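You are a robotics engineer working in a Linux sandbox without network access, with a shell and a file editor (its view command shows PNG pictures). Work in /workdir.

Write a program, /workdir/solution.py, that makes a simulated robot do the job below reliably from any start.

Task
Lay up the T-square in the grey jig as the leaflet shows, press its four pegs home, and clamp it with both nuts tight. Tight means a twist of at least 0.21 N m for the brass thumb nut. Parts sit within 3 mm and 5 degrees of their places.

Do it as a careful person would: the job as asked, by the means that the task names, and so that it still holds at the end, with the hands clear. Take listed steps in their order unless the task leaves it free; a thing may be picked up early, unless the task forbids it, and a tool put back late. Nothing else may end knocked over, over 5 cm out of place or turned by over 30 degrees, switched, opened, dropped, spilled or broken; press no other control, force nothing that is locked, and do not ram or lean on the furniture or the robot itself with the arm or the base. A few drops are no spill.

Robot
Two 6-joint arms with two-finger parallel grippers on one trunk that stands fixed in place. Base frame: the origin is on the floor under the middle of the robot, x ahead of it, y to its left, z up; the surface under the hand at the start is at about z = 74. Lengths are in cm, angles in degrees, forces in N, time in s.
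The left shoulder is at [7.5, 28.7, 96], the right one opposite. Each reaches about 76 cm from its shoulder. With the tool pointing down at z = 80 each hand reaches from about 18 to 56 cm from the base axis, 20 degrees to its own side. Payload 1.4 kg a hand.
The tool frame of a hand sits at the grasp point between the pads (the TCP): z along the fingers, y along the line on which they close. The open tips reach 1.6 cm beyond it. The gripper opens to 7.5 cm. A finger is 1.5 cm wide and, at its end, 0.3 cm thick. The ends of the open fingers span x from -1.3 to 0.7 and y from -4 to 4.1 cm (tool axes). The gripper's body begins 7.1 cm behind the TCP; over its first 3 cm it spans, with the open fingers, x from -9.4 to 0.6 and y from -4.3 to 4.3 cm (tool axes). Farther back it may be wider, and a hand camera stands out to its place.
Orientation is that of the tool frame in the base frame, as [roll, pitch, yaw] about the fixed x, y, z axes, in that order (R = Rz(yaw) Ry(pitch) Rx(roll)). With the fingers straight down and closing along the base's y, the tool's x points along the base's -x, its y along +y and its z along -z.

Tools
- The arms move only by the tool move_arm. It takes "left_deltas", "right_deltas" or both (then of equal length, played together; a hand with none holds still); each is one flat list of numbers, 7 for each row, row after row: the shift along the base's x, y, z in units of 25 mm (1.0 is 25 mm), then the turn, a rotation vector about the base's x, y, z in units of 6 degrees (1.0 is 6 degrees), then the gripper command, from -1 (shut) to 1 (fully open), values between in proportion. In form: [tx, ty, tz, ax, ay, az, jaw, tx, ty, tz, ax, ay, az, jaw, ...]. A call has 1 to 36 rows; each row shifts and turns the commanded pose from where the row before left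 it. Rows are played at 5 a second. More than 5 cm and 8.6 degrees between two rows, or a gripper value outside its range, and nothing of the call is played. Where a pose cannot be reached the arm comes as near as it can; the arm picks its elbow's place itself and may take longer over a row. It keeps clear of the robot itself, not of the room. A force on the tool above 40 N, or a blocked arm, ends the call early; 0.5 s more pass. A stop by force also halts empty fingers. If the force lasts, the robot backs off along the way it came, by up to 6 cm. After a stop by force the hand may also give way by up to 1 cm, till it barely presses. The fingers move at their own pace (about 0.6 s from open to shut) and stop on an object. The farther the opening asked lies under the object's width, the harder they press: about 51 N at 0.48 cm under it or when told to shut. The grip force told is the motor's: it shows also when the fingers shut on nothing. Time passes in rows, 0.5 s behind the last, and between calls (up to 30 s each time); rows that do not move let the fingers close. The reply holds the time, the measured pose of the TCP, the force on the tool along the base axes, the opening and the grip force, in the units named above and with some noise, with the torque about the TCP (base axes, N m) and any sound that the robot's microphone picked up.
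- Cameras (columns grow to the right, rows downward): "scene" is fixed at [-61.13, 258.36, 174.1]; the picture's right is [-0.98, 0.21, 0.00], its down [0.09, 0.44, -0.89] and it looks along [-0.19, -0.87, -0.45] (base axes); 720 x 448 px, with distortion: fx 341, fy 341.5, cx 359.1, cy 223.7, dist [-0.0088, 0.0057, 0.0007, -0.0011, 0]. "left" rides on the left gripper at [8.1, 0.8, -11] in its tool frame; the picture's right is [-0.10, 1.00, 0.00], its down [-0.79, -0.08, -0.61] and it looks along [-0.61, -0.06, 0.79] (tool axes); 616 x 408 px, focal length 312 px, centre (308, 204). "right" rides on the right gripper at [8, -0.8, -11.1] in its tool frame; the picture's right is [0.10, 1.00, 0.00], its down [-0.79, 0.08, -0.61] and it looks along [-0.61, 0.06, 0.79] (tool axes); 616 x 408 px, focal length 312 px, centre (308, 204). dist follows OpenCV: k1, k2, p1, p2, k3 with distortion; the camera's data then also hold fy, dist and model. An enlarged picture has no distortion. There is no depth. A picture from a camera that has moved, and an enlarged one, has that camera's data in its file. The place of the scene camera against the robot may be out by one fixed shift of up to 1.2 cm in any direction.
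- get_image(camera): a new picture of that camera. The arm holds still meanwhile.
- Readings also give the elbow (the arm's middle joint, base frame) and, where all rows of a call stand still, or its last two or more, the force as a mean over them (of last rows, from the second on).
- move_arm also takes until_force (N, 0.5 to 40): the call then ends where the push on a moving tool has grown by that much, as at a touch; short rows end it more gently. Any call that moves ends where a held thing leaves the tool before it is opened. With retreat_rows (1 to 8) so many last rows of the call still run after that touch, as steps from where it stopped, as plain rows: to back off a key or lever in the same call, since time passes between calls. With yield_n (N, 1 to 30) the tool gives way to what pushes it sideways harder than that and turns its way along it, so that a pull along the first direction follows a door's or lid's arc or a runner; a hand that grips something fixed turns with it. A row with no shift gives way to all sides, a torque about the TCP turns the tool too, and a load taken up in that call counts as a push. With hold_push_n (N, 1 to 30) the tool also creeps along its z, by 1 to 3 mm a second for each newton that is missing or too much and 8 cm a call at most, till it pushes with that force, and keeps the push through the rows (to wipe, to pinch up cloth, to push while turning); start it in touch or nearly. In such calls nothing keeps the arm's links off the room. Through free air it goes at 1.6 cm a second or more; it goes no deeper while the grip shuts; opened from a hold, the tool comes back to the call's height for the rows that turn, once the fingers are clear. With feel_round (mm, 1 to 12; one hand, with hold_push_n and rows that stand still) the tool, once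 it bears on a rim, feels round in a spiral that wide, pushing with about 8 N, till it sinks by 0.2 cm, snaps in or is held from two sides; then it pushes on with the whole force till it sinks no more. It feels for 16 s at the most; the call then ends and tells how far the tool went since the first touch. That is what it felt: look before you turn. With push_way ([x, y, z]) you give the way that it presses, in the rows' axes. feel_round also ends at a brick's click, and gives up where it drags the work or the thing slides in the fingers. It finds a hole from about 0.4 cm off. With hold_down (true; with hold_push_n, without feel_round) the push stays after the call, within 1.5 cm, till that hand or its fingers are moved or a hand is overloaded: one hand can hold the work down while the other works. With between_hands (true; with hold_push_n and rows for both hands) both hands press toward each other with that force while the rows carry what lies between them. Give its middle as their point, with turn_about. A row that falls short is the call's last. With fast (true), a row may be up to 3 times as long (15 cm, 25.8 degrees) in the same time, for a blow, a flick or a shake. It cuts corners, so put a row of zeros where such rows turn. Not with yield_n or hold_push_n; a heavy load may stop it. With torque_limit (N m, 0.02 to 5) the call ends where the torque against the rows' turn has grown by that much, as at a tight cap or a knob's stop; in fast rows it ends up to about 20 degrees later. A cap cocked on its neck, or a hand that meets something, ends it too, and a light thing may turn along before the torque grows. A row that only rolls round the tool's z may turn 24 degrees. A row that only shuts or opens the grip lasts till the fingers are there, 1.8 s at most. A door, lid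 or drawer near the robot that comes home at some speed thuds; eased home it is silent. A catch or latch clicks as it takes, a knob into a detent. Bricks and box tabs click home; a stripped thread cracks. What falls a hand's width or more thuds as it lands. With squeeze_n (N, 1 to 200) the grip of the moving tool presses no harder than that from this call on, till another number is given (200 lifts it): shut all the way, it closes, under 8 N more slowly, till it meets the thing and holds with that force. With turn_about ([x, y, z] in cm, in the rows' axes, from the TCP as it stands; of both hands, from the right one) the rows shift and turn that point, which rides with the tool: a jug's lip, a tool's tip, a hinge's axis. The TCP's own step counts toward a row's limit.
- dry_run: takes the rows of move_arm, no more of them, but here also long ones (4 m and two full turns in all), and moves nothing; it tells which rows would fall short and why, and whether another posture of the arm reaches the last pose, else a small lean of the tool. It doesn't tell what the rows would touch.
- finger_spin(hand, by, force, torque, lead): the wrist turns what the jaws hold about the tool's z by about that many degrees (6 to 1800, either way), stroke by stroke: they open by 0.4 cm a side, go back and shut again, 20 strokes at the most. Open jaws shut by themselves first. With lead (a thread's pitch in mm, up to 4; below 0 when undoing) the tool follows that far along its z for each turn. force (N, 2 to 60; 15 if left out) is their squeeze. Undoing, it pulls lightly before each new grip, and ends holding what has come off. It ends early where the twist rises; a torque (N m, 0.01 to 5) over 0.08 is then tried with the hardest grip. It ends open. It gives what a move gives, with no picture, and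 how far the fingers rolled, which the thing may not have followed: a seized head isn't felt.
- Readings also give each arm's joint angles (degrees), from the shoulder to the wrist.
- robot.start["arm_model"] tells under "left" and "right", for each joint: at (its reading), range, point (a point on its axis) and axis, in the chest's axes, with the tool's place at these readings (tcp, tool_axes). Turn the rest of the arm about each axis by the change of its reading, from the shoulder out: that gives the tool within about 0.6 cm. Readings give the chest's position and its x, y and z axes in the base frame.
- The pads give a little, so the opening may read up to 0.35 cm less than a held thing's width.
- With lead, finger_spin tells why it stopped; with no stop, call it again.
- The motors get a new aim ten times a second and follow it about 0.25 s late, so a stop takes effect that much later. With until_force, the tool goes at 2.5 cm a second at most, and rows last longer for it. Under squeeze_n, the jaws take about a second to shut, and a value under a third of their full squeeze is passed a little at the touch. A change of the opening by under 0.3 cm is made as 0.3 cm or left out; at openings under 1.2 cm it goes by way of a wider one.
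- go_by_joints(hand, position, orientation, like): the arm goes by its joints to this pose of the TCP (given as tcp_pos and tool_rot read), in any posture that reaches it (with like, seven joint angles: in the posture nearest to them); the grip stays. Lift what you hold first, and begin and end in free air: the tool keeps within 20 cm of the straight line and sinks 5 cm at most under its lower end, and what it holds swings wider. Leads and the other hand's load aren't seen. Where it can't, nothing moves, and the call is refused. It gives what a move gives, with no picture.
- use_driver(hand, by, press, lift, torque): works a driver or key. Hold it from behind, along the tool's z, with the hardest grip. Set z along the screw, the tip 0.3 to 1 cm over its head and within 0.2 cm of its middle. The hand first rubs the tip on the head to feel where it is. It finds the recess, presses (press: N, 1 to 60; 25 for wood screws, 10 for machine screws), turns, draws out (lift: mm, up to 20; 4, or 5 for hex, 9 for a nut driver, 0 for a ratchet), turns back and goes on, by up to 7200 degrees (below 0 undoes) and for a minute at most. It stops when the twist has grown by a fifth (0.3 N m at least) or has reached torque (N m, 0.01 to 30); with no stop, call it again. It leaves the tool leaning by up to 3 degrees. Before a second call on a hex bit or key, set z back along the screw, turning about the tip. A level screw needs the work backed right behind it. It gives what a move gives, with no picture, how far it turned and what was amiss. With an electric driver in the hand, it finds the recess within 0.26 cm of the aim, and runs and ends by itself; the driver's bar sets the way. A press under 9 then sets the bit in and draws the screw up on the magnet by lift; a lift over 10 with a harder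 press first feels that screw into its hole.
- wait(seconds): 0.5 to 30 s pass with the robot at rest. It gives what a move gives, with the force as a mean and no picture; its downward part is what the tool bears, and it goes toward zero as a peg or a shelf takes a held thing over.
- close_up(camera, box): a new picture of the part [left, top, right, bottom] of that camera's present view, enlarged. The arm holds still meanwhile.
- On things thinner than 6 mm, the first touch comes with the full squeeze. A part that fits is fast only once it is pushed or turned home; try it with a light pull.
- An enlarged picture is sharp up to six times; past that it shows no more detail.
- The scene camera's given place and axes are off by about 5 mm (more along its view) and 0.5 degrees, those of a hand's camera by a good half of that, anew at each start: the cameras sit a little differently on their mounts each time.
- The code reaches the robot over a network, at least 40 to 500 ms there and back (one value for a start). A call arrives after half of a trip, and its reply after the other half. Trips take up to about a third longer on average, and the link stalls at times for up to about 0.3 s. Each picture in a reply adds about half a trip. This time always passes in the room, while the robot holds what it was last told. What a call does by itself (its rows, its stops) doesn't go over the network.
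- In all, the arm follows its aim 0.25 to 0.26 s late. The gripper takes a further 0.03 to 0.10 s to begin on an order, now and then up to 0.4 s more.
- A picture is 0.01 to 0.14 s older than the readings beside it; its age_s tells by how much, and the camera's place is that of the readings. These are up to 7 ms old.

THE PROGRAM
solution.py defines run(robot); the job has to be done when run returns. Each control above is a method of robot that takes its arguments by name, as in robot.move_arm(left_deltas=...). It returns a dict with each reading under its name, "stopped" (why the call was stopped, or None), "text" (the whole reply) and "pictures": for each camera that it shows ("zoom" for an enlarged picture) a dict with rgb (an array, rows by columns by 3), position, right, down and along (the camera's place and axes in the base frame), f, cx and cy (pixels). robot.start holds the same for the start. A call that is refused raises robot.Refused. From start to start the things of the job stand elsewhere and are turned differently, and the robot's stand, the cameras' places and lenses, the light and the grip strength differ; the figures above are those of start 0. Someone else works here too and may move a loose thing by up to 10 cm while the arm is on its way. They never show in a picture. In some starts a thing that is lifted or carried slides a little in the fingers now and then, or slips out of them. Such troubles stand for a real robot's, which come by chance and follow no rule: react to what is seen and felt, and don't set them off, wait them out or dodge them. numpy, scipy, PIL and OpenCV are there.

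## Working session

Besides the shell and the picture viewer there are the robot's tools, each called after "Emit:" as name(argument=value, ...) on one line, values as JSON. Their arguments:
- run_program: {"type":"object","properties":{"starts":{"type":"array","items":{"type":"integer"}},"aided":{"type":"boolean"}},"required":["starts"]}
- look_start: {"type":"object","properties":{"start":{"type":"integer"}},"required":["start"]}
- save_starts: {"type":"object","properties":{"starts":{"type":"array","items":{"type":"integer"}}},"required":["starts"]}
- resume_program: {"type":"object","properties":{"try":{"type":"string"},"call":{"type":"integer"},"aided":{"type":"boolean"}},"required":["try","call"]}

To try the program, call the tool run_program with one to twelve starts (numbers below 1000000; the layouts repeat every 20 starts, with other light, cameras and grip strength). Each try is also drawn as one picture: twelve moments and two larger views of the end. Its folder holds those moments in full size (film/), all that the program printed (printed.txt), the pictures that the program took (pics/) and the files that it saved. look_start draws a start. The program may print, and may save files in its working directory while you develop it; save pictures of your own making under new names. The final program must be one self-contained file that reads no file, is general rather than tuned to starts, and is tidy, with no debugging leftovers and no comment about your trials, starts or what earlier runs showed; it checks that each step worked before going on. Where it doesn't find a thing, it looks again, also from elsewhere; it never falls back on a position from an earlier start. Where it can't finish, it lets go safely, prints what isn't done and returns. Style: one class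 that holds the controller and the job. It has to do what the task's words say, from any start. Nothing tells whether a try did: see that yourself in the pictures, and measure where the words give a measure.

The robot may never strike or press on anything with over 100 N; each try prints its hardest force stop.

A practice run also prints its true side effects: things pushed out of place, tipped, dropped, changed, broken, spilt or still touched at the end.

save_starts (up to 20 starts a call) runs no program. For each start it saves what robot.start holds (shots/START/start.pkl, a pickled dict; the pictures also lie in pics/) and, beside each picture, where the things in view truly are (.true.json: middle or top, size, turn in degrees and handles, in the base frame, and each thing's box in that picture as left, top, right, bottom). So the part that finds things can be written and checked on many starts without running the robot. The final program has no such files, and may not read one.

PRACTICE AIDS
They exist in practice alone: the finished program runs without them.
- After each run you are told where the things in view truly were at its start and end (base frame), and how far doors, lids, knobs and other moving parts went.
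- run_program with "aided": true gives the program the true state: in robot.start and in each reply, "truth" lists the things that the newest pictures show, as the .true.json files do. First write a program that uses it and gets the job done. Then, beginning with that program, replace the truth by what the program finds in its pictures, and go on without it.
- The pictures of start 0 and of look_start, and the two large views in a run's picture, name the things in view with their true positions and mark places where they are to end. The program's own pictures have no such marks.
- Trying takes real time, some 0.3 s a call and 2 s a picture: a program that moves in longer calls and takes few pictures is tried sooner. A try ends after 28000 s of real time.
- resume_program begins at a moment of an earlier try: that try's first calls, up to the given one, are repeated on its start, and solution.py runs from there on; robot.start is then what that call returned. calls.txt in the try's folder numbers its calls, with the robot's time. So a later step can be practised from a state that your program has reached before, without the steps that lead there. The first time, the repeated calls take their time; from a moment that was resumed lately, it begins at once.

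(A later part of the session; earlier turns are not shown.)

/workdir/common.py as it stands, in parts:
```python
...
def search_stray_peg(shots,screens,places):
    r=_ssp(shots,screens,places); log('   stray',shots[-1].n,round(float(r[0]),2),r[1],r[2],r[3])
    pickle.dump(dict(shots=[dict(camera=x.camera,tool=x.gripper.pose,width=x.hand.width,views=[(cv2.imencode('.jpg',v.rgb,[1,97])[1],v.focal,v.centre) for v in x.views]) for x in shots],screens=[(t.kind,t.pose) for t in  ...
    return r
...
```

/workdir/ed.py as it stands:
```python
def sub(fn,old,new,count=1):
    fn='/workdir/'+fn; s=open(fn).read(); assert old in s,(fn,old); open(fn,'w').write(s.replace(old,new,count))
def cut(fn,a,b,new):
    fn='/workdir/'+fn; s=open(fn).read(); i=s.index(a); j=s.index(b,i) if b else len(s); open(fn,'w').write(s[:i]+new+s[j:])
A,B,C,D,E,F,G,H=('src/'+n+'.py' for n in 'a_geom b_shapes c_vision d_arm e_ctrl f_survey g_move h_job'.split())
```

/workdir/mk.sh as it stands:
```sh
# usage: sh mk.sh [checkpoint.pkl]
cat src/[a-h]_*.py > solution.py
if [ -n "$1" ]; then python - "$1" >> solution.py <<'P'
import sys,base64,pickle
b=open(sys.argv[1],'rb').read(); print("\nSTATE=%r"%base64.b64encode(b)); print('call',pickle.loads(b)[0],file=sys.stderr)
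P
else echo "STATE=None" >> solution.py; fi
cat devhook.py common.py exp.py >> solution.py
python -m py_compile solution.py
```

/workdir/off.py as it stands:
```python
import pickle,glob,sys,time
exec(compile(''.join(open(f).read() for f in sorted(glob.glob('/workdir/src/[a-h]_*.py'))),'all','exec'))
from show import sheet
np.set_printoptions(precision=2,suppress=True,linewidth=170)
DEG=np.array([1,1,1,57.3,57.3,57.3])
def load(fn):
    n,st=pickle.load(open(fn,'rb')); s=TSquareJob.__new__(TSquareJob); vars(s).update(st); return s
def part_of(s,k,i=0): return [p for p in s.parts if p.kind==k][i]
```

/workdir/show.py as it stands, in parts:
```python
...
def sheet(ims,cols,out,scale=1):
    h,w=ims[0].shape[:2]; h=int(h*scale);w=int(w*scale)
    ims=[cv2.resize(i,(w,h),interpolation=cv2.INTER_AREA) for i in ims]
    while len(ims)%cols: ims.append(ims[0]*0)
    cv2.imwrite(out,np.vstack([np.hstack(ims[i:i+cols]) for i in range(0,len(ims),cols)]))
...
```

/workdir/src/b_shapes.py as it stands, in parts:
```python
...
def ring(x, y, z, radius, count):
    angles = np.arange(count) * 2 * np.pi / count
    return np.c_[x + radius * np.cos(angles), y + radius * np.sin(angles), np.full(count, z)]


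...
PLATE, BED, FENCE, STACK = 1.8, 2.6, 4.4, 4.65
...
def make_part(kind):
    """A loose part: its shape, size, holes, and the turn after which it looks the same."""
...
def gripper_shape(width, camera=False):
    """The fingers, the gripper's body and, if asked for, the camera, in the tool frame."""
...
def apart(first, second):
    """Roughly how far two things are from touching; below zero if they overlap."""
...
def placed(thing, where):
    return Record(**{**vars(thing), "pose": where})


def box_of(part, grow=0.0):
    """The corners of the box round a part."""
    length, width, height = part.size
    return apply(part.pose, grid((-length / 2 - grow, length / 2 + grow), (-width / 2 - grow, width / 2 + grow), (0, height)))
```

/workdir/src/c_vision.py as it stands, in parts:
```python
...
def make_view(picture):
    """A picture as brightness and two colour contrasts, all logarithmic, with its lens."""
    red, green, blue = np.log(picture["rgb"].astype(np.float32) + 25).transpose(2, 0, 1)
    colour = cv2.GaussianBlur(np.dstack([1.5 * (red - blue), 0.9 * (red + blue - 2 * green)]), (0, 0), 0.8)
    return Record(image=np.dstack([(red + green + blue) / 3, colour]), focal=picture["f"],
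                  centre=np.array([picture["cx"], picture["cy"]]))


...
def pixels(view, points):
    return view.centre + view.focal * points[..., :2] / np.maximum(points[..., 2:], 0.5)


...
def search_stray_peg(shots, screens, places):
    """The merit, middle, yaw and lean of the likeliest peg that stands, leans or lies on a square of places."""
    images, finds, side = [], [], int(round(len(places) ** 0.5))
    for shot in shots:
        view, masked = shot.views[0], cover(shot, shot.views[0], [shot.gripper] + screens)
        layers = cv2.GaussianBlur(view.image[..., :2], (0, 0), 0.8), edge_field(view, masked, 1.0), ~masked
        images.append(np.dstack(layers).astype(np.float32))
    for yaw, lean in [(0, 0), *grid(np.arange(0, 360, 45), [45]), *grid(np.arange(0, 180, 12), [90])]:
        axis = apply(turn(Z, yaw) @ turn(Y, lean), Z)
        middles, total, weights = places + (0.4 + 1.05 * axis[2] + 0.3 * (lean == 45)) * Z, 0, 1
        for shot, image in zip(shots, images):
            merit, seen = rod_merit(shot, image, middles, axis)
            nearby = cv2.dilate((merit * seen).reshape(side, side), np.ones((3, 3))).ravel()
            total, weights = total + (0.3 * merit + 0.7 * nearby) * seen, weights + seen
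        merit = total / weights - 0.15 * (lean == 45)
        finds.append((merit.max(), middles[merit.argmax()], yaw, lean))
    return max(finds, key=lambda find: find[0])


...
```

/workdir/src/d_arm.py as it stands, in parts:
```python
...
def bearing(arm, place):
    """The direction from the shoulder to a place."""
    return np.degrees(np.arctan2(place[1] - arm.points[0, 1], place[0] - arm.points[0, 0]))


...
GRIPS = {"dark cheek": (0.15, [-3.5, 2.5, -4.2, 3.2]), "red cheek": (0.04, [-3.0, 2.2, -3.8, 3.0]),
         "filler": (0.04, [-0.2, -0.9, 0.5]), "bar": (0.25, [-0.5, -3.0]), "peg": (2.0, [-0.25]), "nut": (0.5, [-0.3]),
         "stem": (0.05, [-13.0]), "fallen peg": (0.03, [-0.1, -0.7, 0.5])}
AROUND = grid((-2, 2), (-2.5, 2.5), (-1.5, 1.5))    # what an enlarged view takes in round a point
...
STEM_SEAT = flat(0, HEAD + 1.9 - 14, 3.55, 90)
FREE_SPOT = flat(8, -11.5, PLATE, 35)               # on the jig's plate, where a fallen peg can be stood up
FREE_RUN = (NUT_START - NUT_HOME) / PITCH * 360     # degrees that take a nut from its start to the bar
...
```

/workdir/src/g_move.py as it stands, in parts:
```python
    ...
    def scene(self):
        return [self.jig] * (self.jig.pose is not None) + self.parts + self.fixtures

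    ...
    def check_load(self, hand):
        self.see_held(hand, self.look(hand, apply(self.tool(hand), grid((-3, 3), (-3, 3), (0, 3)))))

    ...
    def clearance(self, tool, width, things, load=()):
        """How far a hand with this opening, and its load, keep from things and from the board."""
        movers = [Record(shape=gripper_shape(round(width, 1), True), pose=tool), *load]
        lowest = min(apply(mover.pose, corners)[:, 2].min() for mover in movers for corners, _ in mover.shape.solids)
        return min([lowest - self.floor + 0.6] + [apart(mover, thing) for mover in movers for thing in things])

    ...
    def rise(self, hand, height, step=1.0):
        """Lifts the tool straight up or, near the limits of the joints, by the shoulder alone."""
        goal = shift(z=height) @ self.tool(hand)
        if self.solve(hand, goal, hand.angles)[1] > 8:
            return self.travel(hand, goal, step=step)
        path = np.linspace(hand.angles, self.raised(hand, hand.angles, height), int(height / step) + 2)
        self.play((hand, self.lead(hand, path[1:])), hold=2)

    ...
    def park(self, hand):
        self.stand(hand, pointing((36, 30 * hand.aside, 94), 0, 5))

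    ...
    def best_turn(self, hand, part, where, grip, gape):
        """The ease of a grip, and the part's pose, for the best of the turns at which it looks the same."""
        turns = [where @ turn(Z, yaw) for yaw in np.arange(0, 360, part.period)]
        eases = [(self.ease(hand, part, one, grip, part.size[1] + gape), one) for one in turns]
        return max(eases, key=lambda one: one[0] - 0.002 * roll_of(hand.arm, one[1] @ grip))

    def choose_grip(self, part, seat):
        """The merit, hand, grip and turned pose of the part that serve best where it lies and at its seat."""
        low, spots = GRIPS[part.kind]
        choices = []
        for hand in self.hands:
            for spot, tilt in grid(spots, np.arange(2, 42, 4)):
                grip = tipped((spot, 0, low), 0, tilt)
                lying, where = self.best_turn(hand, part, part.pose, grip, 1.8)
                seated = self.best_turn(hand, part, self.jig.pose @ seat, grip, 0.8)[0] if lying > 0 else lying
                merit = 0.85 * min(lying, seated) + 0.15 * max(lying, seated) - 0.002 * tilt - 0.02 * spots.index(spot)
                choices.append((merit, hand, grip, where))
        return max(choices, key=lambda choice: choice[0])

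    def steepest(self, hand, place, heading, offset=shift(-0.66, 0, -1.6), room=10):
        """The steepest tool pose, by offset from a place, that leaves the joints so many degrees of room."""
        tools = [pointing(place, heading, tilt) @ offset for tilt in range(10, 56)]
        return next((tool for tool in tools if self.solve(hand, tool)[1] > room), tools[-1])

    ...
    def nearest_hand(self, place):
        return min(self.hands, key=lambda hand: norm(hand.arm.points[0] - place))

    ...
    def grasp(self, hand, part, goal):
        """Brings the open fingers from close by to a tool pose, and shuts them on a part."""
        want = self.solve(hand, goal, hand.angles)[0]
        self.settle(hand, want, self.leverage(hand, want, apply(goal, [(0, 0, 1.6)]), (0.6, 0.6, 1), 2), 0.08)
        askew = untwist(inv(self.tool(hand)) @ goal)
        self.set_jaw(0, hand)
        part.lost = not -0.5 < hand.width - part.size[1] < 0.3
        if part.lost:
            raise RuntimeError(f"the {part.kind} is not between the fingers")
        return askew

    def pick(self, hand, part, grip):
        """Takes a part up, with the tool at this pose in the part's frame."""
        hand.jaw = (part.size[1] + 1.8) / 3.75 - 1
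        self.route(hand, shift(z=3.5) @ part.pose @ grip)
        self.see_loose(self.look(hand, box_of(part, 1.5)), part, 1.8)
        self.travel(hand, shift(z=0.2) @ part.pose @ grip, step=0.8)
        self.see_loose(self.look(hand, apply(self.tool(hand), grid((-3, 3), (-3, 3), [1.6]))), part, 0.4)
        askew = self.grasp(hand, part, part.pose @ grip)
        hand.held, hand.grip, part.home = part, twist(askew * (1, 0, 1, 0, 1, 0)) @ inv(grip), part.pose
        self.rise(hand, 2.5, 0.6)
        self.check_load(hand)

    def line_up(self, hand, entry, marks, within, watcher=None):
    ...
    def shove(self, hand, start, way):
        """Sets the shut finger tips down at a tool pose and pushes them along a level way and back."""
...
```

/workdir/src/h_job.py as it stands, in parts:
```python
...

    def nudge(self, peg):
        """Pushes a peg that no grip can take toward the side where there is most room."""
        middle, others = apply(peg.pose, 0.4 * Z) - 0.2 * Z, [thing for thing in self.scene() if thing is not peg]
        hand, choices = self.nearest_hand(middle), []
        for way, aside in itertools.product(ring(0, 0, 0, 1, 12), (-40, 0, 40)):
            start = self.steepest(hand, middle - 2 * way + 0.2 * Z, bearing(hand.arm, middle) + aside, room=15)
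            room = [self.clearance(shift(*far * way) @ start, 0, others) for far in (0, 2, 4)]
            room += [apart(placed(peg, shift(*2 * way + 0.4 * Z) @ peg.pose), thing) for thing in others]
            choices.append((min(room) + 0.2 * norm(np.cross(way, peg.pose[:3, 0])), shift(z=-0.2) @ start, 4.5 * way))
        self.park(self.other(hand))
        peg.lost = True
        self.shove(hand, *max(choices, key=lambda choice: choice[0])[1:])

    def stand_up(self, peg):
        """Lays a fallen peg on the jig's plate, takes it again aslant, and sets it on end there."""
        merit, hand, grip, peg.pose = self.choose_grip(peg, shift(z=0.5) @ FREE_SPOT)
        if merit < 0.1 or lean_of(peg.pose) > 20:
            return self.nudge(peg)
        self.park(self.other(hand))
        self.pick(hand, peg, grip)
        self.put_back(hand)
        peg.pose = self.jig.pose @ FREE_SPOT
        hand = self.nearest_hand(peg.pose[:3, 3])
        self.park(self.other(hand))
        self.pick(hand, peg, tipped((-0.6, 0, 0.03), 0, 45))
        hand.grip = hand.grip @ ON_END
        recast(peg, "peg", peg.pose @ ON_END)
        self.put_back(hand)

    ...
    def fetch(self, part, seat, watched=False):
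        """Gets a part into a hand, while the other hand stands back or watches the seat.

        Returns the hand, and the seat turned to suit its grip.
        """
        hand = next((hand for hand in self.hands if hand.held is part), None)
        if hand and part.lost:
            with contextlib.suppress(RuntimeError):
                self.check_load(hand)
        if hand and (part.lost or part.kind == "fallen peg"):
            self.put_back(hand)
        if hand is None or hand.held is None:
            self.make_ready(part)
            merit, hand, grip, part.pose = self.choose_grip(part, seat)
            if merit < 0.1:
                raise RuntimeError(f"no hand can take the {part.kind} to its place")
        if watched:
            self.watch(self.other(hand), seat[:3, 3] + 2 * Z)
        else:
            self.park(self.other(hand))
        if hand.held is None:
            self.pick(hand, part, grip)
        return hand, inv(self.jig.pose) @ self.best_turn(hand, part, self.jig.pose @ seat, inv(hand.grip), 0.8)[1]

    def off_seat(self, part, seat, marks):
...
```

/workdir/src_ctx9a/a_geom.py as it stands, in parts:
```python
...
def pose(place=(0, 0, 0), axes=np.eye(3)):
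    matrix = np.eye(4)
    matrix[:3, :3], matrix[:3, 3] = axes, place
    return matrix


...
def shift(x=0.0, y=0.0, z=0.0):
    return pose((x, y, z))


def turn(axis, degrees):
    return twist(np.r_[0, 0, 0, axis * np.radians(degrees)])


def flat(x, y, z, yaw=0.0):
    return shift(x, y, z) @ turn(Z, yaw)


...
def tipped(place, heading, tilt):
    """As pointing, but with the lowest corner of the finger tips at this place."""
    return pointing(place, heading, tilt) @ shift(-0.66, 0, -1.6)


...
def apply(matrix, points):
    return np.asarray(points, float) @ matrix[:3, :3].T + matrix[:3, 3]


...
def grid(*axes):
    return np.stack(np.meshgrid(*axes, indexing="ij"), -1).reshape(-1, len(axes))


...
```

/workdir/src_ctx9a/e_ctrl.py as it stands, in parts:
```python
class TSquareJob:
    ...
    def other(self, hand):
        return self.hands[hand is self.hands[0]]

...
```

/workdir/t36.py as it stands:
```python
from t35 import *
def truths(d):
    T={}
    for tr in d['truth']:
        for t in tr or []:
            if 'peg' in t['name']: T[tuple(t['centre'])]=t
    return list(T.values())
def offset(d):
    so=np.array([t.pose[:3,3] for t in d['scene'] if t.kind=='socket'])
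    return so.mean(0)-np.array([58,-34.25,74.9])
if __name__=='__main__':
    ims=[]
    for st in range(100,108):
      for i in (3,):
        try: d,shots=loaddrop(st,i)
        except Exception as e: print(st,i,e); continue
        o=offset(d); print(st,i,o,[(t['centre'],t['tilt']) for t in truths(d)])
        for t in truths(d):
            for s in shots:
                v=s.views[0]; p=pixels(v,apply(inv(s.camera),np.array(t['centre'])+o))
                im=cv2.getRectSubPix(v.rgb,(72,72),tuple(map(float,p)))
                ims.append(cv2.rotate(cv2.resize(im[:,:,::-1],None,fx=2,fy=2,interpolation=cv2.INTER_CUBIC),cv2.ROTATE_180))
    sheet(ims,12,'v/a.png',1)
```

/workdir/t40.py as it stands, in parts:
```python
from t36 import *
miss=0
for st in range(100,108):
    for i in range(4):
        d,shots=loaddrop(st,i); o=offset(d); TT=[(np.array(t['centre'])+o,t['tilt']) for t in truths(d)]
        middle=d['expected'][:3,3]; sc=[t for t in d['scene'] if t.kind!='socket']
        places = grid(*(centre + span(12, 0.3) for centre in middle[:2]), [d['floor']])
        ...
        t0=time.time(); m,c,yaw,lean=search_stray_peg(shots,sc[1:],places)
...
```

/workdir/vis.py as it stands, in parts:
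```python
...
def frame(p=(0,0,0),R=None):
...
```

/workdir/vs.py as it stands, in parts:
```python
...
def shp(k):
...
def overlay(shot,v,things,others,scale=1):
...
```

```bash
cd /workdir && python - <<'E'
from ed import *
sub(C,'''    for yaw, lean in [(0, 0), *grid(np.arange(0, 360, 45), [45]), *grid(np.arange(0, 180, 12), [90])]:
        axis = apply(turn(Z, yaw) @ turn(Y, lean), Z)
        middles, total, weights = places + (0.4 + 1.05 * axis[2] + 0.3 * (lean == 45)) * Z, 0, 1
''','''    heights = {0: 1.45, 35: 1.9, 60: 1.05, 90: 0.4}     # of the middle: upright, in or against a socket, flat
    for yaw, lean in [(0, 0), *grid(np.arange(0, 360, 24), (35, 60)), *grid(np.arange(0, 180, 12), [90])]:
        axis = apply(turn(Z, yaw) @ turn(Y, lean), Z)
        middles, total, weights = places + heights[lean] * Z, 0, 1
''')
sub(C,"merit = total / weights - 0.15 * (lean == 45)","merit = total / weights - 0.07 * (0 < lean < 90)")
sub(D,'"fallen peg": (0.03, [-0.1, -0.7, 0.5])','"fallen peg": (0.03, [-0.15, -0.6])')
sub(D,'flat(8, -11.5, PLATE, 35)','flat(8, -11.5, PLATE, 55)')
sub(B,'''def box_of(part''','''def width_of(part, grip):
    """How wide a part is between the fingers, with the tool at this pose in its frame."""
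    return part.size[int(abs(grip[1, 1]) > 0.5)]


def box_of(part''')
sub(G,'part.size[1] + gape), one)','width_of(part, grip) + gape), one)')
sub(G,'''            for spot, tilt in grid(spots, np.arange(2, 42, 4)):
                grip = tipped((spot, 0, low), 0, tilt)
''','''            for heading, spot, tilt in grid((0, 90)[:1 + (part.kind == "fallen peg")], spots, np.arange(2, 42, 4)):
                grip = turn(Z, heading) @ tipped((spot, 0, low), 0, tilt)
''')
sub(G,'hand.width - part.size[1] < 0.3','hand.width - width_of(part, inv(part.pose) @ goal) < 0.3')
sub(G,'hand.jaw = (part.size[1] + 1.8) / 3.75 - 1','hand.jaw = (width_of(part, grip) + 1.8) / 3.75 - 1')
sub(G,'''        self.rise(hand, 2.5, 0.6)
        self.check_load(hand)
''','''        self.rise(hand, 2.5, 0.6)
''')
sub(H,'''            self.pick(hand, part, grip)
''','''            self.pick(hand, part, grip)
            self.check_load(hand)
''')
cut(H,'    def nudge(self, peg):','    def stand_up','''    def nudge(self, peg):
        """Pushes a peg that no grip can take toward the side where there is most room."""
        middle, others = apply(peg.pose, 0.4 * Z), [thing for thing in self.scene() if thing is not peg]
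        hand, choices = self.nearest_hand(middle), []
        heading = bearing(hand.arm, middle)
        for way, aside in itertools.product(ring(0, 0, 0, 1, 12), (-30, 0, 30)):
            axes = self.steepest(hand, apply(flat(*middle, heading), 3 * X), heading + aside, room=15)[:3, :3]
            start = pose(middle - 2 * way, axes) @ shift(-0.66, 0, -1.6)
            room = [self.clearance(shift(*far * way) @ start, 0, others) for far in (0, 2, 4)]
            room += [apart(placed(peg, shift(*2 * way + 0.4 * Z) @ peg.pose), thing) for thing in others]
            choices.append((min(room) + 0.2 * norm(np.cross(way, peg.pose[:3, 0])), shift(z=-0.3) @ start, 4 * way))
        self.park(self.other(hand))
        peg.lost = True
        self.shove(hand, *max(choices, key=lambda choice: choice[0])[1:])

''')
E
python t40.py; cat > t42.py <<'E'
from vs import *
import sys
def loadstray(fn):
    d=pickle.load(open(fn,'rb')); shots=[]
    for r in d['shots']:
        views=[]
        for b,f,c in r['views']:
            rgb=cv2.imdecode(b,1); v=make_view(dict(rgb=rgb,f=f,cx=c[0],cy=c[1])); v.rgb=rgb; views.append(v)
        shots.append(Record(camera=r['camera'],views=views,gripper=Record(shape=gripper_shape(round(r['width'],2)),pose=r['tool'],blur=.2)))
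    return shots,[Record(kind=k,shape=shp(k),pose=p) for k,p in d['screens']],d['places'],d['r']
if __name__=='__main__':
  ims=[]
  for fn in sys.argv[1:]:
    shots,sc,places,r=loadstray(fn); m,c,yaw,lean=search_stray_peg(shots,sc,places); print(fn,r,'->',round(m,2),c,yaw,lean)
    p=make_part('fallen peg'); p.pose=flat(*c, yaw) @ turn(Y, lean - 90) @ shift(z=-0.4)
    for s in shots:
        v=s.views[0]; q=pixels(v,apply(inv(s.camera),c)); im=cv2.rotate(overlay(s,v,[p],[],2),cv2.ROTATE_180)
        ims.append(cv2.rotate(cv2.getRectSubPix(im,(200,200),tuple(map(float,2*q))),cv2.ROTATE_180))
  sheet(ims,9,'v/a.png',1)
E
python t42.py $(ls runs/058_start102/stray_* | sort -t_ -k3 -n) | cut -c1-200; sed -n '/stand_up calls 280/,$p' runs/058_start102/log.txt | grep -v "   see" | cut -c1-150
```

```text
100 0 1.07 0.5 0/0  0.6s | 100 1 1.28 0.5 0/0  0.5s | 100 2 1.31 0.6 0/0  0.5s | 100 3 1.39 0.1 90/90  0.5s | 
101 0 1.03 0.6 0/0  0.5s | 101 1 1.25 0.4 90/90  0.5s | 101 2 1.16 0.5 0/0  0.5s | 101 3 1.30 0.6 90/90  0.5s | 
102 0 1.16 1.7 90/90 [ 61. -13.  75.] 0.5s | 102 1 1.27 1.4 90/90  0.5s | 102 2 1.31 0.9 0/0  0.5s | 102 3 1.26 1.3 90/90  0.5s | 
103 0 1.11 0.6 0/0  0.5s | 103 1 1.31 0.5 90/90  0.5s | 103 2 1.20 0.5 90/90  0.5s | 103 3 0.85 0.3 0/0  0.5s | 
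104 0 1.32 0.7 90/90  0.5s | 104 1 1.24 0.6 90/90  0.6s | 104 2 1.51 0.3 90/90  0.6s | 104 3 1.23 0.7 90/90  0.6s | 
105 0 1.19 0.4 90/90  0.6s | 105 1 1.29 0.2 90/90  0.6s | 105 2 1.19 0.5 90/90  0.6s | 105 3 1.32 0.5 90/90  0.6s | 
106 0 1.12 1.0 35/30  0.6s | 106 1 1.33 1.1 90/90  0.6s | 106 2 1.32 1.0 90/90  0.6s | 106 3 1.46 0.3 90/90  0.6s | 
107 0 1.17 0.9 90/90  0.5s | 107 1 1.26 1.0 90/90  0.5s | 107 2 1.41 0.8 90/90  0.5s | 107 3 1.33 0.5 0/0  0.5s | 
runs/058_start102/stray_69.pkl (np.float64(1.0029435021470845), array([ 57.61, -30.53,  75.3 ]), np.int64(48), np.int64(90)) -> 1.14 [ 57.01 -29.93  76.8 ] 96 35
runs/058_start102/stray_85.pkl (np.float64(0.9761449290023102), array([ 58.21, -29.93,  75.3 ]), np.int64(36), np.int64(90)) -> 1.11 [ 57.31 -29.93  76.8 ] 72 35
runs/058_start102/stray_101.pkl (np.float64(1.0059245714939409), array([ 58.21, -29.93,  75.3 ]), np.int64(36), np.int64(90)) -> 1.22 [ 57.01 -29.93  76.8 ] 72 35
runs/058_start102/stray_117.pkl (np.float64(0.9732702787077557), array([ 57.01, -30.23,  76.34]), np.int64(90), np.int64(45)) -> 1.21 [ 57.01 -29.93  76.8 ] 72 35
runs/058_start102/stray_132.pkl (np.float64(1.1744501623310235), array([ 57.31, -30.25,  76.35]), 0, 0) -> 1.14 [ 57.31 -30.25  76.35] 0 0
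runs/058_start102/stray_184.pkl (np.float64(1.4363257628693453), array([ 58.53, -32.4 ,  75.3 ]), np.int64(156), np.int64(90)) -> 1.4 [ 58.53 -32.4   75.3 ] 156 90
runs/058_start102/stray_250.pkl (np.float64(1.85215538863807), array([ 51.18, -22.97,  77.1 ]), np.int64(96), np.int64(90)) -> 1.83 [ 51.18 -22.97  77.1 ] 96 90
runs/058_start102/stray_265.pkl (np.float64(1.1550876726277899), array([ 54.18, -23.87,  77.1 ]), np.int64(72), np.int64(90)) -> 1.12 [ 54.18 -23.87  77.1 ] 72 90
runs/058_start102/stray_280.pkl (np.float64(1.214135990424004), array([ 61.68, -25.67,  75.3 ]), np.int64(72), np.int64(90)) -> 1.16 [ 61.68 -25.67  75.3 ] 72 90
runs/058_start102/stray_387.pkl (np.float64(1.4208651194810749), array([ 59.14, -34.34,  75.3 ]), np.int64(144), np.int64(90)) -> 1.35 [ 59.14 -34.34  75.3 ] 144 90
runs/058_start102/stray_457.pkl (np.float64(1.833535555967246), array([ 51.18, -22.97,  77.1 ]), np.int64(96), np.int64(90)) -> 1.81 [ 51.18 -22.97  77.1 ] 96 90
runs/058_start102/stray_472.pkl (np.float64(1.1995466565402), array([ 60.18, -24.47,  75.3 ]), np.int64(72), np.int64(90)) -> 1.14 [ 59.88 -24.47  75.3 ] 84 90
runs/058_start102/stray_488.pkl (np.float64(1.3959885740668119), array([ 60.18, -24.47,  75.3 ]), np.int64(72), np.int64(90)) -> 1.34 [ 60.18 -24.17  75.3 ] 72 90
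runs/058_start102/stray_558.pkl (np.float64(1.851395580859531), array([ 50.88, -22.97,  77.1 ]), np.int64(96), np.int64(90)) -> 1.82 [ 50.88 -22.97  77.1 ] 96 90
runs/058_start102/stray_573.pkl (np.float64(1.2349310795298456), array([ 54.18, -24.17,  77.1 ]), np.int64(60), np.int64(90)) -> 1.16 [ 54.18 -24.17  77.1 ] 60 90
runs/058_start102/stray_588.pkl (np.float64(1.8562383403688643), array([ 49.68, -21.77,  77.1 ]), np.int64(60), np.int64(90)) -> 1.83 [ 49.68 -21.77  77.1 ] 60 90
runs/058_start102/stray_603.pkl (np.float64(1.6399573943342514), array([ 51.78, -23.27,  77.1 ]), np.int64(48), np.int64(90)) -> 1.63 [ 51.78 -23.27  77.1 ] 48 90
  stand_up calls 280-334 82s
  grip peg 0.96 right [-0.25  0.    2.  ] 22 at [ 51.18 -22.07  76.77] 8
  pick calls 334-346 17s
  IN peg [-8.5 -8.   1.8] 0.0 
== checkpoint 04 call 352 t 539.5
## STEP 4 peg cpu 46 real 20:24:10 rss 196
  grip peg 0.96 right [-0.25  0.    2.  ] 18 at [ 56.4 -39.4  74.9] -15
  pick calls 352-373 31s
DROP peg 0.24 [ 57.66 -29.25  78.06]
!! MISHAP 375 RuntimeError('dropped on purpose') ['<lambda>', 'try_peg', '_lineup', 'g', 'line_up', 'route', 'play']
   stray 387 1.42 [ 59.14 -34.34  75.3 ] 144 90
  grip fallen peg 0.78 right [0.5  0.   0.03] 22 at [ 59.14 -34.34  74.9 ] -36
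  pick calls 387-408 30s
  put_back calls 408-414 11s
  pick calls 414-435 28s
  put_back calls 435-441 14s
  stand_up calls 387-441 84s
  grip peg 0.96 right [-0.25  0.    2.  ] 18 at [ 51.18 -22.07  76.77] 8
!! MISHAP 445 RuntimeError('the peg is not where it was') ['<lambda>', 'try_peg', 'fetch', 'g', 'pick', 'see_loose']
   stray 457 1.83 [ 51.18 -22.97  77.1 ] 96 90
  grip fallen peg -0.11 right [-0.1   0.    0.03] 2 at [ 51.18 -22.97  76.7 ] 96
  nudge calls 457-463 14s
  stand_up calls 457-463 14s
   stray 472 1.2 [ 60.18 -24.47  75.3 ] 72 90
  grip fallen peg 0.9 right [-0.1   0.    0.03] 38 at [ 60.18 -24.47  74.9 ] 72
!! MISHAP 476 RuntimeError('the fallen peg is not where it was') ['<lambda>', 'try_peg', 'fetch', 'make_ready', 'g', 'stand_up', 'g', 'pick', 'see_loo
   stray 488 1.4 [ 60.18 -24.47  75.3 ] 72 90
  grip fallen peg 0.9 right [-0.1   0.    0.03] 38 at [ 60.18 -24.47  74.9 ] 72
  pick calls 488-509 29s
  put_back calls 509-515 12s
  pick calls 515-536 27s
  put_back calls 536-542 14s
  stand_up calls 488-542 82s
  grip peg 0.96 right [-0.25  0.    2.  ] 18 at [ 51.18 -22.07  76.77] 8
!! MISHAP 546 RuntimeError('the peg is not where it was') ['<lambda>', 'try_peg', 'fetch', 'g', 'pick', 'see_loose']
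   stray 558 1.85 [ 50.88 -22.97  77.1 ] 96 90
  grip fallen peg -0.11 right [-0.1   0.    0.03] 2 at [ 50.88 -22.97  76.7 ] 96
  nudge calls 558-564 14s
  stand_up calls 558-564 14s
   stray 573 1.23 [ 54.18 -24.17  77.1 ] 60 90
  grip fallen peg -0.07 right [-0.1   0.    0.03] 2 at [ 54.18 -24.17  76.7 ] 60
  nudge calls 573-579 14s
  stand_up calls 573-579 14s
   stray 588 1.86 [ 49.68 -21.77  77.1 ] 60 90
  grip fallen peg -0.1 right [-0.1   0.    0.03] 2 at [ 49.68 -21.77  76.7 ] 60
  nudge calls 588-594 14s
  stand_up calls 588-594 14s
   stray 603 1.64 [ 51.78 -23.27  77.1 ] 48 90
  grip fallen peg -0.1 right [-0.1   0.    0.03] 2 at [ 51.78 -23.27  76.7 ] 48
  nudge calls 603-609 15s
  stand_up calls 603-609 15s
!! MISHAP 609 RuntimeError('the fallen peg cannot be gripped') ['<lambda>', 'try_peg', 'fetch', 'make_ready']
FAILED
```

View /workdir/v/a.png

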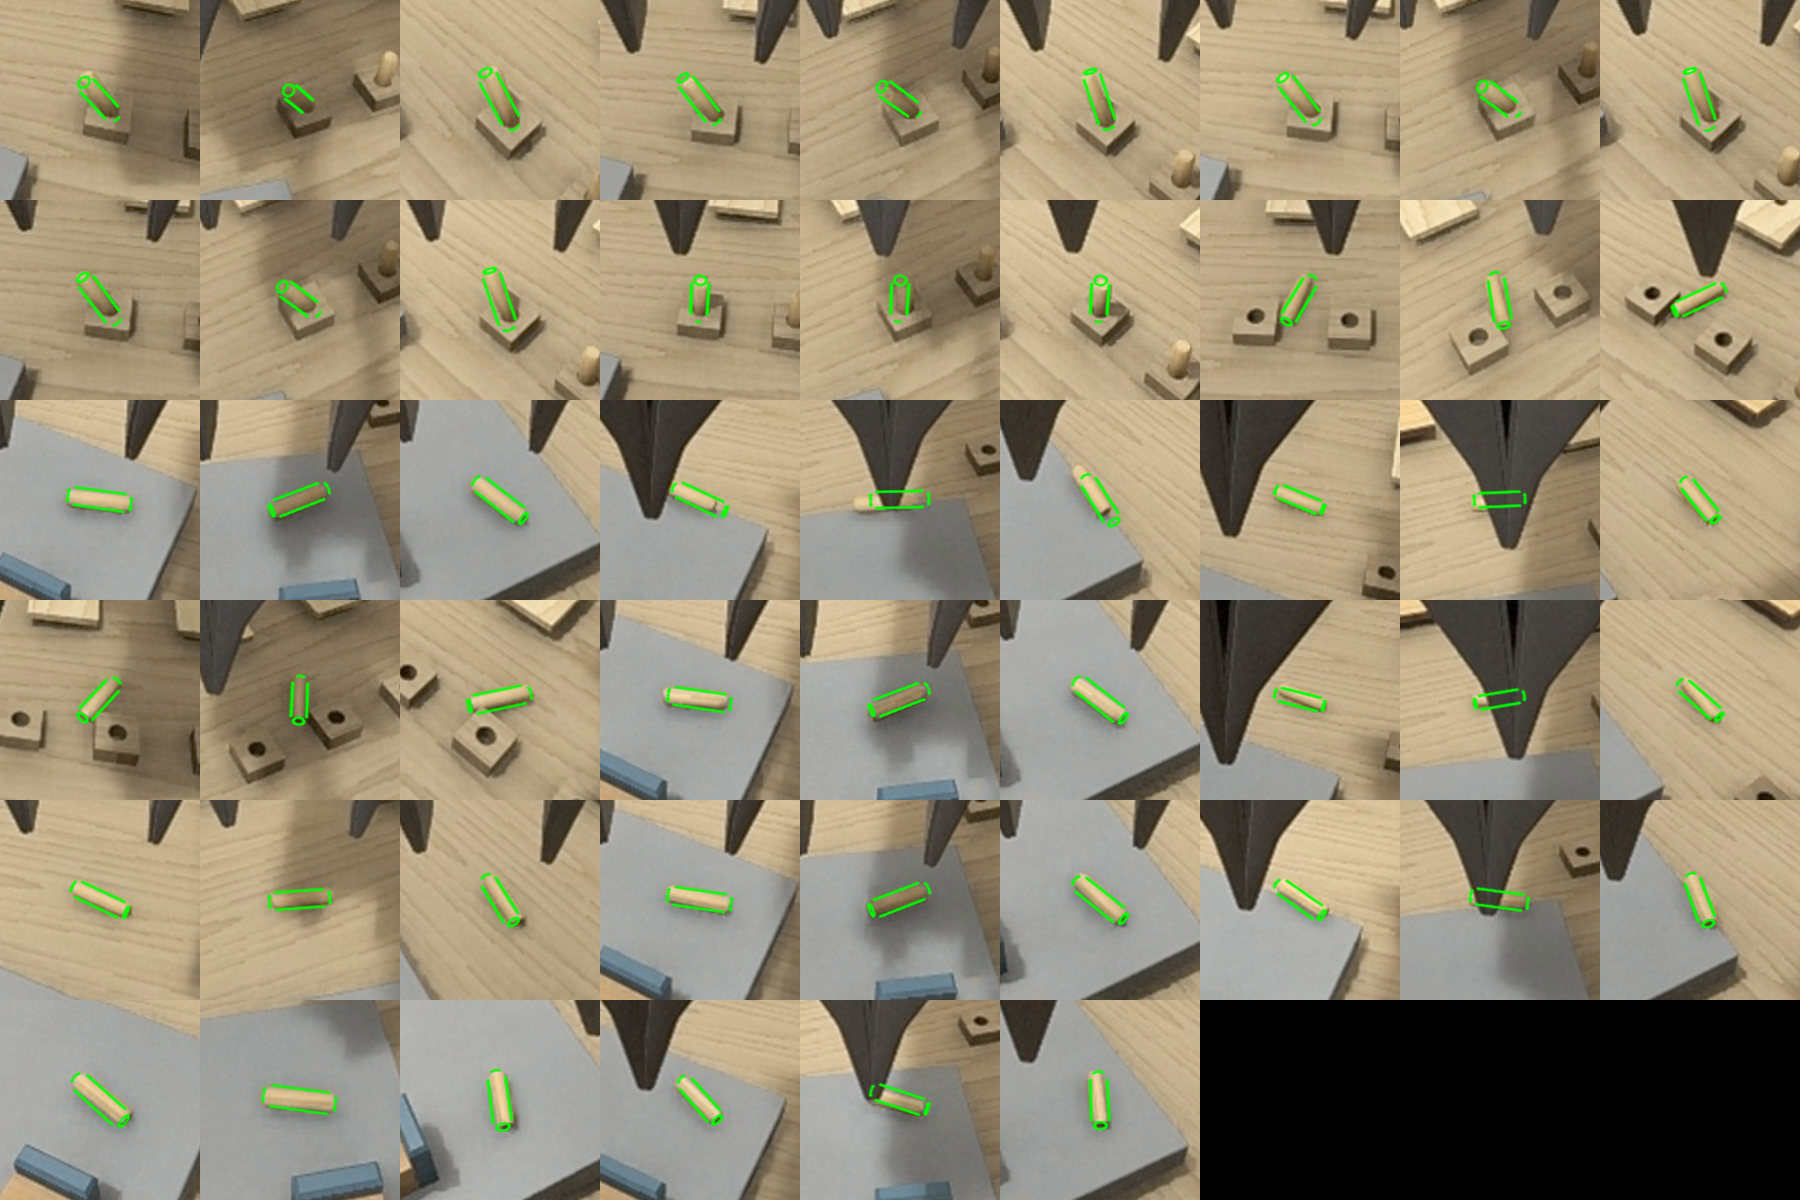

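```bash
cd /workdir && python - <<'E'
from ed import *
sub(G,'''        low, spots = GRIPS[part.kind]
        choices = []
''','''        low, spots = GRIPS[part.kind]
        on_plate = abs((part.pose - self.jig.pose)[2, 3] - PLATE) < 0.5
        choices, lift = [], shift(z=0.4 * on_plate)     # the finger tips may touch the plate
''')
sub(G,'self.best_turn(hand, part, part.pose, grip, 1.8)','self.best_turn(hand, part, lift @ part.pose, grip, 1.8)')
sub(G,'choices.append((merit, hand, grip, where))','choices.append((merit, hand, grip, inv(lift) @ where))')
E
sh mk.sh
```

```text
(no output)
```

Emit:
run_program(starts=[100,101,102,103])

```text
start 100: the program ran to its end; ended at 437 s after 286 calls; force stops 0; side effects: ts jig was pushed out of place; picture: runs/059_start100/film.png
truly, at the start (base frame, cm): dark head cheek middle [54.5, 24.0, 76.3], turned -90.0 degrees; long stem middle [70.9, -6.5, 76.0], turned -90.0 degrees; red head cheek middle [54.5, 32.0, 76.1], turned -90.0 degrees; clamping bar middle [57.5, 16.2, 76.4], turned -90.0 degrees; filler block middle [67.5, -29.0, 76.0], turned -90.0 degrees; filler block middle [67.5, -37.0, 76.0], turned -90.0 degrees; brass thumb nut middle [49.5, -29.0, 75.6], turned -90.0 degrees; brass thumb nut middle [49.5, -37.0, 75.6], turned -90.0 degrees; birch peg middle [58.0, -27.5, 76.3], turned -90.0 degrees; birch peg middle [58.0, -32.0, 76.3], turned -90.0 degrees; birch peg middle [58.0, -36.5, 76.3], turned -90.0 degrees; birch peg middle [58.0, -41.0, 76.3], turned -90.0 degrees; squaring jig middle [54.3, -6.5, 78.4], turned -90.0 degrees; square board middle [58.5, -5.0, 74.9], turned -90.0 degrees
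truly, at the end (base frame, cm): dark head cheek middle [54.5, 24.0, 76.3], turned -90.0 degrees; long stem middle [70.9, -6.5, 76.0], turned -90.0 degrees; red head cheek middle [54.5, 32.0, 76.1], turned -90.0 degrees; clamping bar middle [57.5, 16.2, 76.4], turned -90.0 degrees; filler block middle [67.4, -29.0, 76.0], turned -90.0 degrees; filler block middle [67.4, -37.0, 76.0], turned -90.0 degrees; brass thumb nut middle [49.3, -28.9, 75.6], turned -94.0 degrees; brass thumb nut middle [49.4, -37.0, 75.6], turned -90.0 degrees; birch peg middle [34.9, -18.0, 78.1], turned -70.0 degrees; birch peg middle [35.9, -13.4, 78.1], turned 145.0 degrees; birch peg middle [36.7, -8.5, 78.1], turned -41.0 degrees; birch peg middle [37.5, -3.5, 78.1], turned -35.0 degrees; squaring jig middle [45.9, -6.6, 78.4], turned -99.0 degrees; square board middle [58.5, -5.0, 74.9], turned -90.0 degrees
While trying to peg: dropped on purpose.
While trying to peg: dropped on purpose.
While trying to peg: dropped on purpose.
While trying to peg: dropped on purpose.

start 101: the program ran to its end; ended at 581 s after 388 calls; force stops 0; side effects: ts jig was pushed out of place; picture: runs/059_start101/film.png
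truly, at the start (base frame, cm): dark head cheek middle [54.5, 24.0, 76.3], turned -90.0 degrees; long stem middle [70.9, -6.5, 76.0], turned -90.0 degrees; red head cheek middle [54.5, 32.0, 76.1], turned -90.0 degrees; clamping bar middle [57.5, 16.2, 76.4], turned -90.0 degrees; filler block middle [67.5, -37.0, 76.0], turned -90.0 degrees; brass thumb nut middle [49.5, -29.0, 75.6], turned -90.0 degrees; brass thumb nut middle [49.5, -37.0, 75.6], turned -90.0 degrees; birch peg middle [58.0, -27.5, 76.3], turned -90.0 degrees; birch peg middle [58.0, -32.0, 76.3], turned -90.0 degrees; birch peg middle [58.0, -36.5, 76.3], turned -90.0 degrees; birch peg middle [58.0, -41.0, 76.3], turned -90.0 degrees; squaring jig middle [54.3, -6.5, 78.4], turned -90.0 degrees; square board middle [58.5, -5.0, 74.9], turned -90.0 degrees
truly, at the end (base frame, cm): dark head cheek middle [54.5, 24.0, 76.3], turned -90.0 degrees; long stem middle [70.9, -6.5, 76.0], turned -90.0 degrees; red head cheek middle [54.5, 32.0, 76.1], turned -90.0 degrees; clamping bar middle [57.5, 16.2, 76.4], turned -90.0 degrees; filler block middle [67.5, -29.0, 76.0], turned -90.0 degrees; filler block middle [67.5, -37.0, 76.0], turned -90.0 degrees; brass thumb nut middle [49.5, -29.0, 75.6], turned -90.0 degrees; brass thumb nut middle [49.5, -37.0, 75.6], turned -90.0 degrees; birch peg middle [34.9, -18.2, 78.1], turned -83.0 degrees; birch peg middle [35.8, -13.2, 78.1], turned -50.0 degrees; birch peg middle [36.4, -8.5, 78.1], turned 42.0 degrees; birch peg middle [37.2, -3.5, 78.1], turned -42.0 degrees; squaring jig middle [45.9, -6.5, 78.4], turned -99.0 degrees; square board middle [58.5, -5.0, 74.9], turned -90.0 degrees
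While trying to peg: dropped on purpose.
While trying to peg: dropped on purpose.
While trying to peg: dropped on purpose.
While trying to peg: the fallen peg is not where it was.
While trying to peg: the fallen peg is not where it was.
While trying to peg: the fallen peg is not where it was.
While trying to peg: dropped on purpose.

start 102: the program ran to its end; ended at 609 s after 378 calls; force stops 0; side effects: ts jig was pushed out of place; picture: runs/059_start102/film.png
truly, at the start (base frame, cm): dark head cheek middle [54.5, 24.0, 76.3], turned -90.0 degrees; long stem middle [70.9, -6.5, 76.0], turned -90.0 degrees; red head cheek middle [54.5, 32.0, 76.1], turned -90.0 degrees; clamping bar middle [57.5, 16.2, 76.4], turned -90.0 degrees; filler block middle [67.5, -29.0, 76.0], turned -90.0 degrees; filler block middle [67.5, -37.0, 76.0], turned -90.0 degrees; brass thumb nut middle [49.5, -29.0, 75.6], turned -90.0 degrees; brass thumb nut middle [49.5, -37.0, 75.6], turned -90.0 degrees; birch peg middle [58.0, -27.5, 76.3], turned -90.0 degrees; birch peg middle [58.0, -32.0, 76.3], turned -90.0 degrees; birch peg middle [58.0, -36.5, 76.3], turned -90.0 degrees; birch peg middle [58.0, -41.0, 76.3], turned -90.0 degrees; squaring jig middle [54.3, -6.5, 78.4], turned -90.0 degrees; square board middle [58.5, -5.0, 74.9], turned -90.0 degrees
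truly, at the end (base frame, cm): dark head cheek middle [54.5, 24.0, 76.3], turned -90.0 degrees; long stem middle [70.9, -6.5, 76.0], turned -90.0 degrees; red head cheek middle [54.5, 32.0, 76.1], turned -90.0 degrees; clamping bar middle [57.5, 16.2, 76.4], turned -90.0 degrees; filler block middle [67.5, -29.0, 76.0], turned -90.0 degrees; filler block middle [67.5, -37.0, 76.0], turned -90.0 degrees; brass thumb nut middle [49.5, -29.0, 75.6], turned -90.0 degrees; brass thumb nut middle [49.5, -37.0, 75.6], turned -90.0 degrees; birch peg middle [34.9, -18.5, 78.1], turned -114.0 degrees; birch peg middle [35.8, -13.7, 78.1], turned 143.0 degrees; birch peg middle [36.6, -8.7, 78.1], turned -40.0 degrees; birch peg middle [37.3, -3.6, 78.1], turned -17.0 degrees; squaring jig middle [45.8, -6.9, 78.4], turned -99.0 degrees; square board middle [58.5, -5.0, 74.9], turned -90.0 degrees
While trying to peg: dropped on purpose.
While trying to peg: dropped on purpose.
While trying to peg: dropped on purpose.
While trying to peg: dropped on purpose.

start 103: the program ran to its end; ended at 434 s after 243 calls; force stops 0; side effects: ts jig was pushed out of place; picture: runs/059_start103/film.png
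truly, at the start (base frame, cm): dark head cheek middle [54.5, 24.0, 76.3], turned -90.0 degrees; long stem middle [70.9, -6.5, 76.0], turned -90.0 degrees; red head cheek middle [54.5, 32.0, 76.1], turned -90.0 degrees; clamping bar middle [57.5, 16.2, 76.4], turned -90.0 degrees; filler block middle [67.5, -29.0, 76.0], turned -90.0 degrees; filler block middle [67.5, -37.0, 76.0], turned -90.0 degrees; brass thumb nut middle [49.5, -29.0, 75.6], turned -90.0 degrees; brass thumb nut middle [49.5, -37.0, 75.6], turned -90.0 degrees; birch peg middle [58.0, -27.5, 76.3], turned -90.0 degrees; birch peg middle [58.0, -32.0, 76.3], turned -90.0 degrees; birch peg middle [58.0, -36.5, 76.3], turned -90.0 degrees; birch peg middle [58.0, -41.0, 76.3], turned -90.0 degrees; squaring jig middle [54.3, -6.5, 78.4], turned -90.0 degrees; square board middle [58.5, -5.0, 74.9], turned -90.0 degrees
truly, at the end (base frame, cm): dark head cheek middle [54.5, 24.0, 76.3], turned -90.0 degrees; long stem middle [70.9, -6.5, 76.0], turned -90.0 degrees; red head cheek middle [54.5, 32.0, 76.1], turned -90.0 degrees; clamping bar middle [57.5, 16.2, 76.4], turned -90.0 degrees; filler block middle [67.5, -29.0, 76.0], turned -90.0 degrees; filler block middle [67.5, -37.0, 76.0], turned -90.0 degrees; brass thumb nut middle [49.5, -29.0, 75.6], turned -90.0 degrees; brass thumb nut middle [49.5, -37.0, 75.6], turned -90.0 degrees; birch peg middle [34.7, -18.3, 78.1], turned -85.0 degrees; birch peg middle [35.5, -13.3, 78.1], turned -58.0 degrees; birch peg middle [36.5, -8.5, 78.1], turned -43.0 degrees; birch peg middle [37.2, -3.5, 78.1], turned -44.0 degrees; squaring jig middle [45.8, -6.7, 78.4], turned -100.0 degrees; square board middle [58.5, -5.0, 74.9], turned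 -90.0 degrees
While trying to peg: dropped on purpose.
While trying to peg: dropped on purpose.
While trying to peg: dropped on purpose.
While trying to peg: dropped on purpose.
```

```bash
cd /workdir && for s in 100 101 102 103; do echo "=== $s"; sed -n '/STEP 2/,$p' runs/059_start$s/log.txt | grep -E "stray|fallen|nudge" | grep -v MISHAP | cut -c1-100 | sed 's/  */ /g'; done; grep -B3 "MISHAP.*fallen" runs/059_start101/log.txt | grep see
```

```text
=== 100
 stray 72 1.19 [ 58.4 -14.72 76.35] 0 0
 stray 124 1.77 [53.32 -1.31 77.1 ] 144 90
 grip fallen peg 0.73 right [-0. -0.15 0.03] 26 at [53.32 -1.31 76.7 ] -36
 see [130] r fallen peg 0.89/3 [ 0.13 0.09 0.35 -0. -0.15 4.62]
 see [133] r fallen peg 0.87/3 [ 0.14 -0.1 -0.03 0. 0.02 -0.35]
 see [154] r fallen peg 0.84/7 [-0.15 0.45 -0.09 -0.01 0.05 0.9 ]
 see [157] r fallen peg 0.84/7 [ 0.12 0.19 -0.02 -0.01 0.05 0.29]
 stray 223 1.29 [ 58.37 -24.72 76.35] 0 0
 stray 265 1.18 [ 57.94 -24.75 76.35] 0 0
=== 101
 stray 74 1.23 [ 58.78 -18.66 76.35] 0 0
 stray 124 1.33 [ 58.42 -18.01 75.3 ] 72 90
 grip fallen peg 0.96 right [-0. -0.15 0.03] 22 at [ 58.42 -18.01 74.9 ] -108
 see [128] r fallen peg 0.74/7 [-0.26 -0.24 0.21 0. -0.01 0.19]
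 see [131] r fallen peg 0.69/7 [-0.04 -0.1 -0.03 0. 0.04 -2.12]
 see [153] r fallen peg 0.77/7 [-0.3 0.03 -0.11 0. 0.06 1.73]
 see [156] r fallen peg 0.79/7 [ 0.13 -0.04 -0.01 -0.01 0.07 -0.16]
 stray 223 1.24 [ 57.81 -23.63 75.3 ] 72 90
 grip fallen peg 0.95 right [-0.15 0. 0.03] 22 at [ 57.81 -23.63 74.9 ] 72
 see [227] r fallen peg 0.39/7 [0.13 0.13 0.09 0.01 0.06 2.28]
 stray 239 1.28 [ 57.51 -23.63 75.3 ] 72 90
 grip fallen peg 0.96 right [-0.15 0. 0.03] 22 at [ 57.51 -23.63 74.9 ] 72
 see [243] r fallen peg 0.42/7 [ 0.53 -0.02 0.03 -0. 0.05 2.32]
 stray 255 1.24 [ 57.51 -23.63 75.3 ] 72 90
 grip fallen peg 0.96 right [-0.15 0. 0.03] 22 at [ 57.51 -23.63 74.9 ] 72
 see [259] r fallen peg 0.52/7 [ 0.5 0.03 0.12 0. -0.1 5.8 ]
 stray 271 1.23 [ 57.51 -23.63 75.3 ] 84 90
 grip fallen peg 0.96 right [-0. -0.15 0.03] 18 at [ 57.51 -23.63 74.9 ] -96
 see [275] r fallen peg 0.76/7 [-0.38 -0.06 0.2 -0. 0.12 -5.29]
 see [278] r fallen peg 0.84/7 [-0.04 -0.01 -0.03 0. -0.03 0.19]
 see [300] r fallen peg 0.79/7 [-0.32 -0.75 -0.06 -0. 0.11 0.28]
 see [303] r fallen peg 0.80/7 [ 0.15 -0.01 -0.08 -0.01 0.06 0.23]
 stray 367 1.28 [ 57.13 -20.28 76.35] 0 0
=== 102
 stray 71 1.81 [52.66 -6.15 77.1 ] 72 90
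 grip fallen peg 0.8 right [-0.15 0. 0.03] 22 at [52.66 -6.15 76.7 ] 72
 see [77] r fallen peg 0.85/7 [ 0.03 -0.03 0.38 0. -0.2 -5.09]
 see [80] r fallen peg 0.83/7 [-0.28 -0.21 0. -0. -0.1 -0.46]
 see [96] r fallen peg 0.84/7 [-0.04 0.06 -0. -0. 0.07 -0.01]
 see [99] r fallen peg 0.83/7 [ 0.13 0.05 -0.14 -0.01 0.05 0.11]
 stray 163 1.36 [ 60.35 -38.34 75.3 ] 132 90
 grip fallen peg 0.95 right [-0.15 0. 0.03] 26 at [ 60.35 -38.34 74.9 ] -48
 see [167] r fallen peg 0.67/7 [-0.2 0.26 0.08 0.01 -0.34 0.01]
 see [170] r fallen peg 0.75/7 [-0.06 0.05 0.08 -0. 0.05 -0.11]
 see [192] r fallen peg 0.84/7 [-0.23 0.15 0.02 -0. 0.06 0.02]
 see [195] r fallen peg 0.82/7 [ 0.13 0.06 -0.18 -0. 0.08 -0.01]
 stray 258 1.26 [ 57.78 -24.02 76.35] 0 0
 stray 314 1.75 [47.48 -2.16 77.1 ] 108 90
 grip fallen peg 0.81 right [-0.15 0. 0.03] 14 at [47.48 -2.16 76.7 ] 108
 see [320] r fallen peg 0.86/7 [ 0.1 0.09 0.46 0. -0.28 5.53]
 see [323] r fallen peg 0.85/7 [-0.09 -0.04 0.11 -0. -0.14 0.04]
 see [336] r fallen peg 0.85/7 [-0.28 0.22 -0.09 -0.01 0.12 -0.31]
 see [339] r fallen peg 0.84/7 [ 0.14 0.08 -0.03 -0.01 0.04 0.08]
=== 103
 stray 71 1.14 [ 58.76 -18.25 76.35] 0 0
 stray 120 1.69 [53.2 -3.58 78.15] 0 0
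 stray 171 1.62 [51.1 -1.29 78.15] 0 0
 stray 222 1.3 [ 57.86 -23.09 76.35] 0 0
   see [227] r fallen peg 0.39/7 [0.13 0.13 0.09 0.01 0.06 2.28]
!! MISHAP 227 RuntimeError('the fallen peg is not where it was') ['<lambda>', 'try_peg', 'fetch', 'make_ready', 'g', 'stand_up', 'g', 'pick', 'see_loose']
   see [243] r fallen peg 0.42/7 [ 0.53 -0.02  0.03 -0.    0.05  2.32]
!! MISHAP 243 RuntimeError('the fallen peg is not where it was') ['<lambda>', 'try_peg', 'fetch', 'make_ready', 'g', 'stand_up', 'g', 'pick', 'see_loose']
   see [259] r fallen peg 0.52/7 [ 0.5   0.03  0.12  0.   -0.1   5.8 ]
!! MISHAP 259 RuntimeError('the fallen peg is not where it was') ['<lambda>', 'try_peg', 'fetch', 'make_ready', 'g', 'stand_up', 'g', 'pick', 'see_loose']
```

```bash
cd /workdir && python vs.py 059_start101 227:1,243:1,259:1,275:1 4 .75
```

```text
(no output)
```

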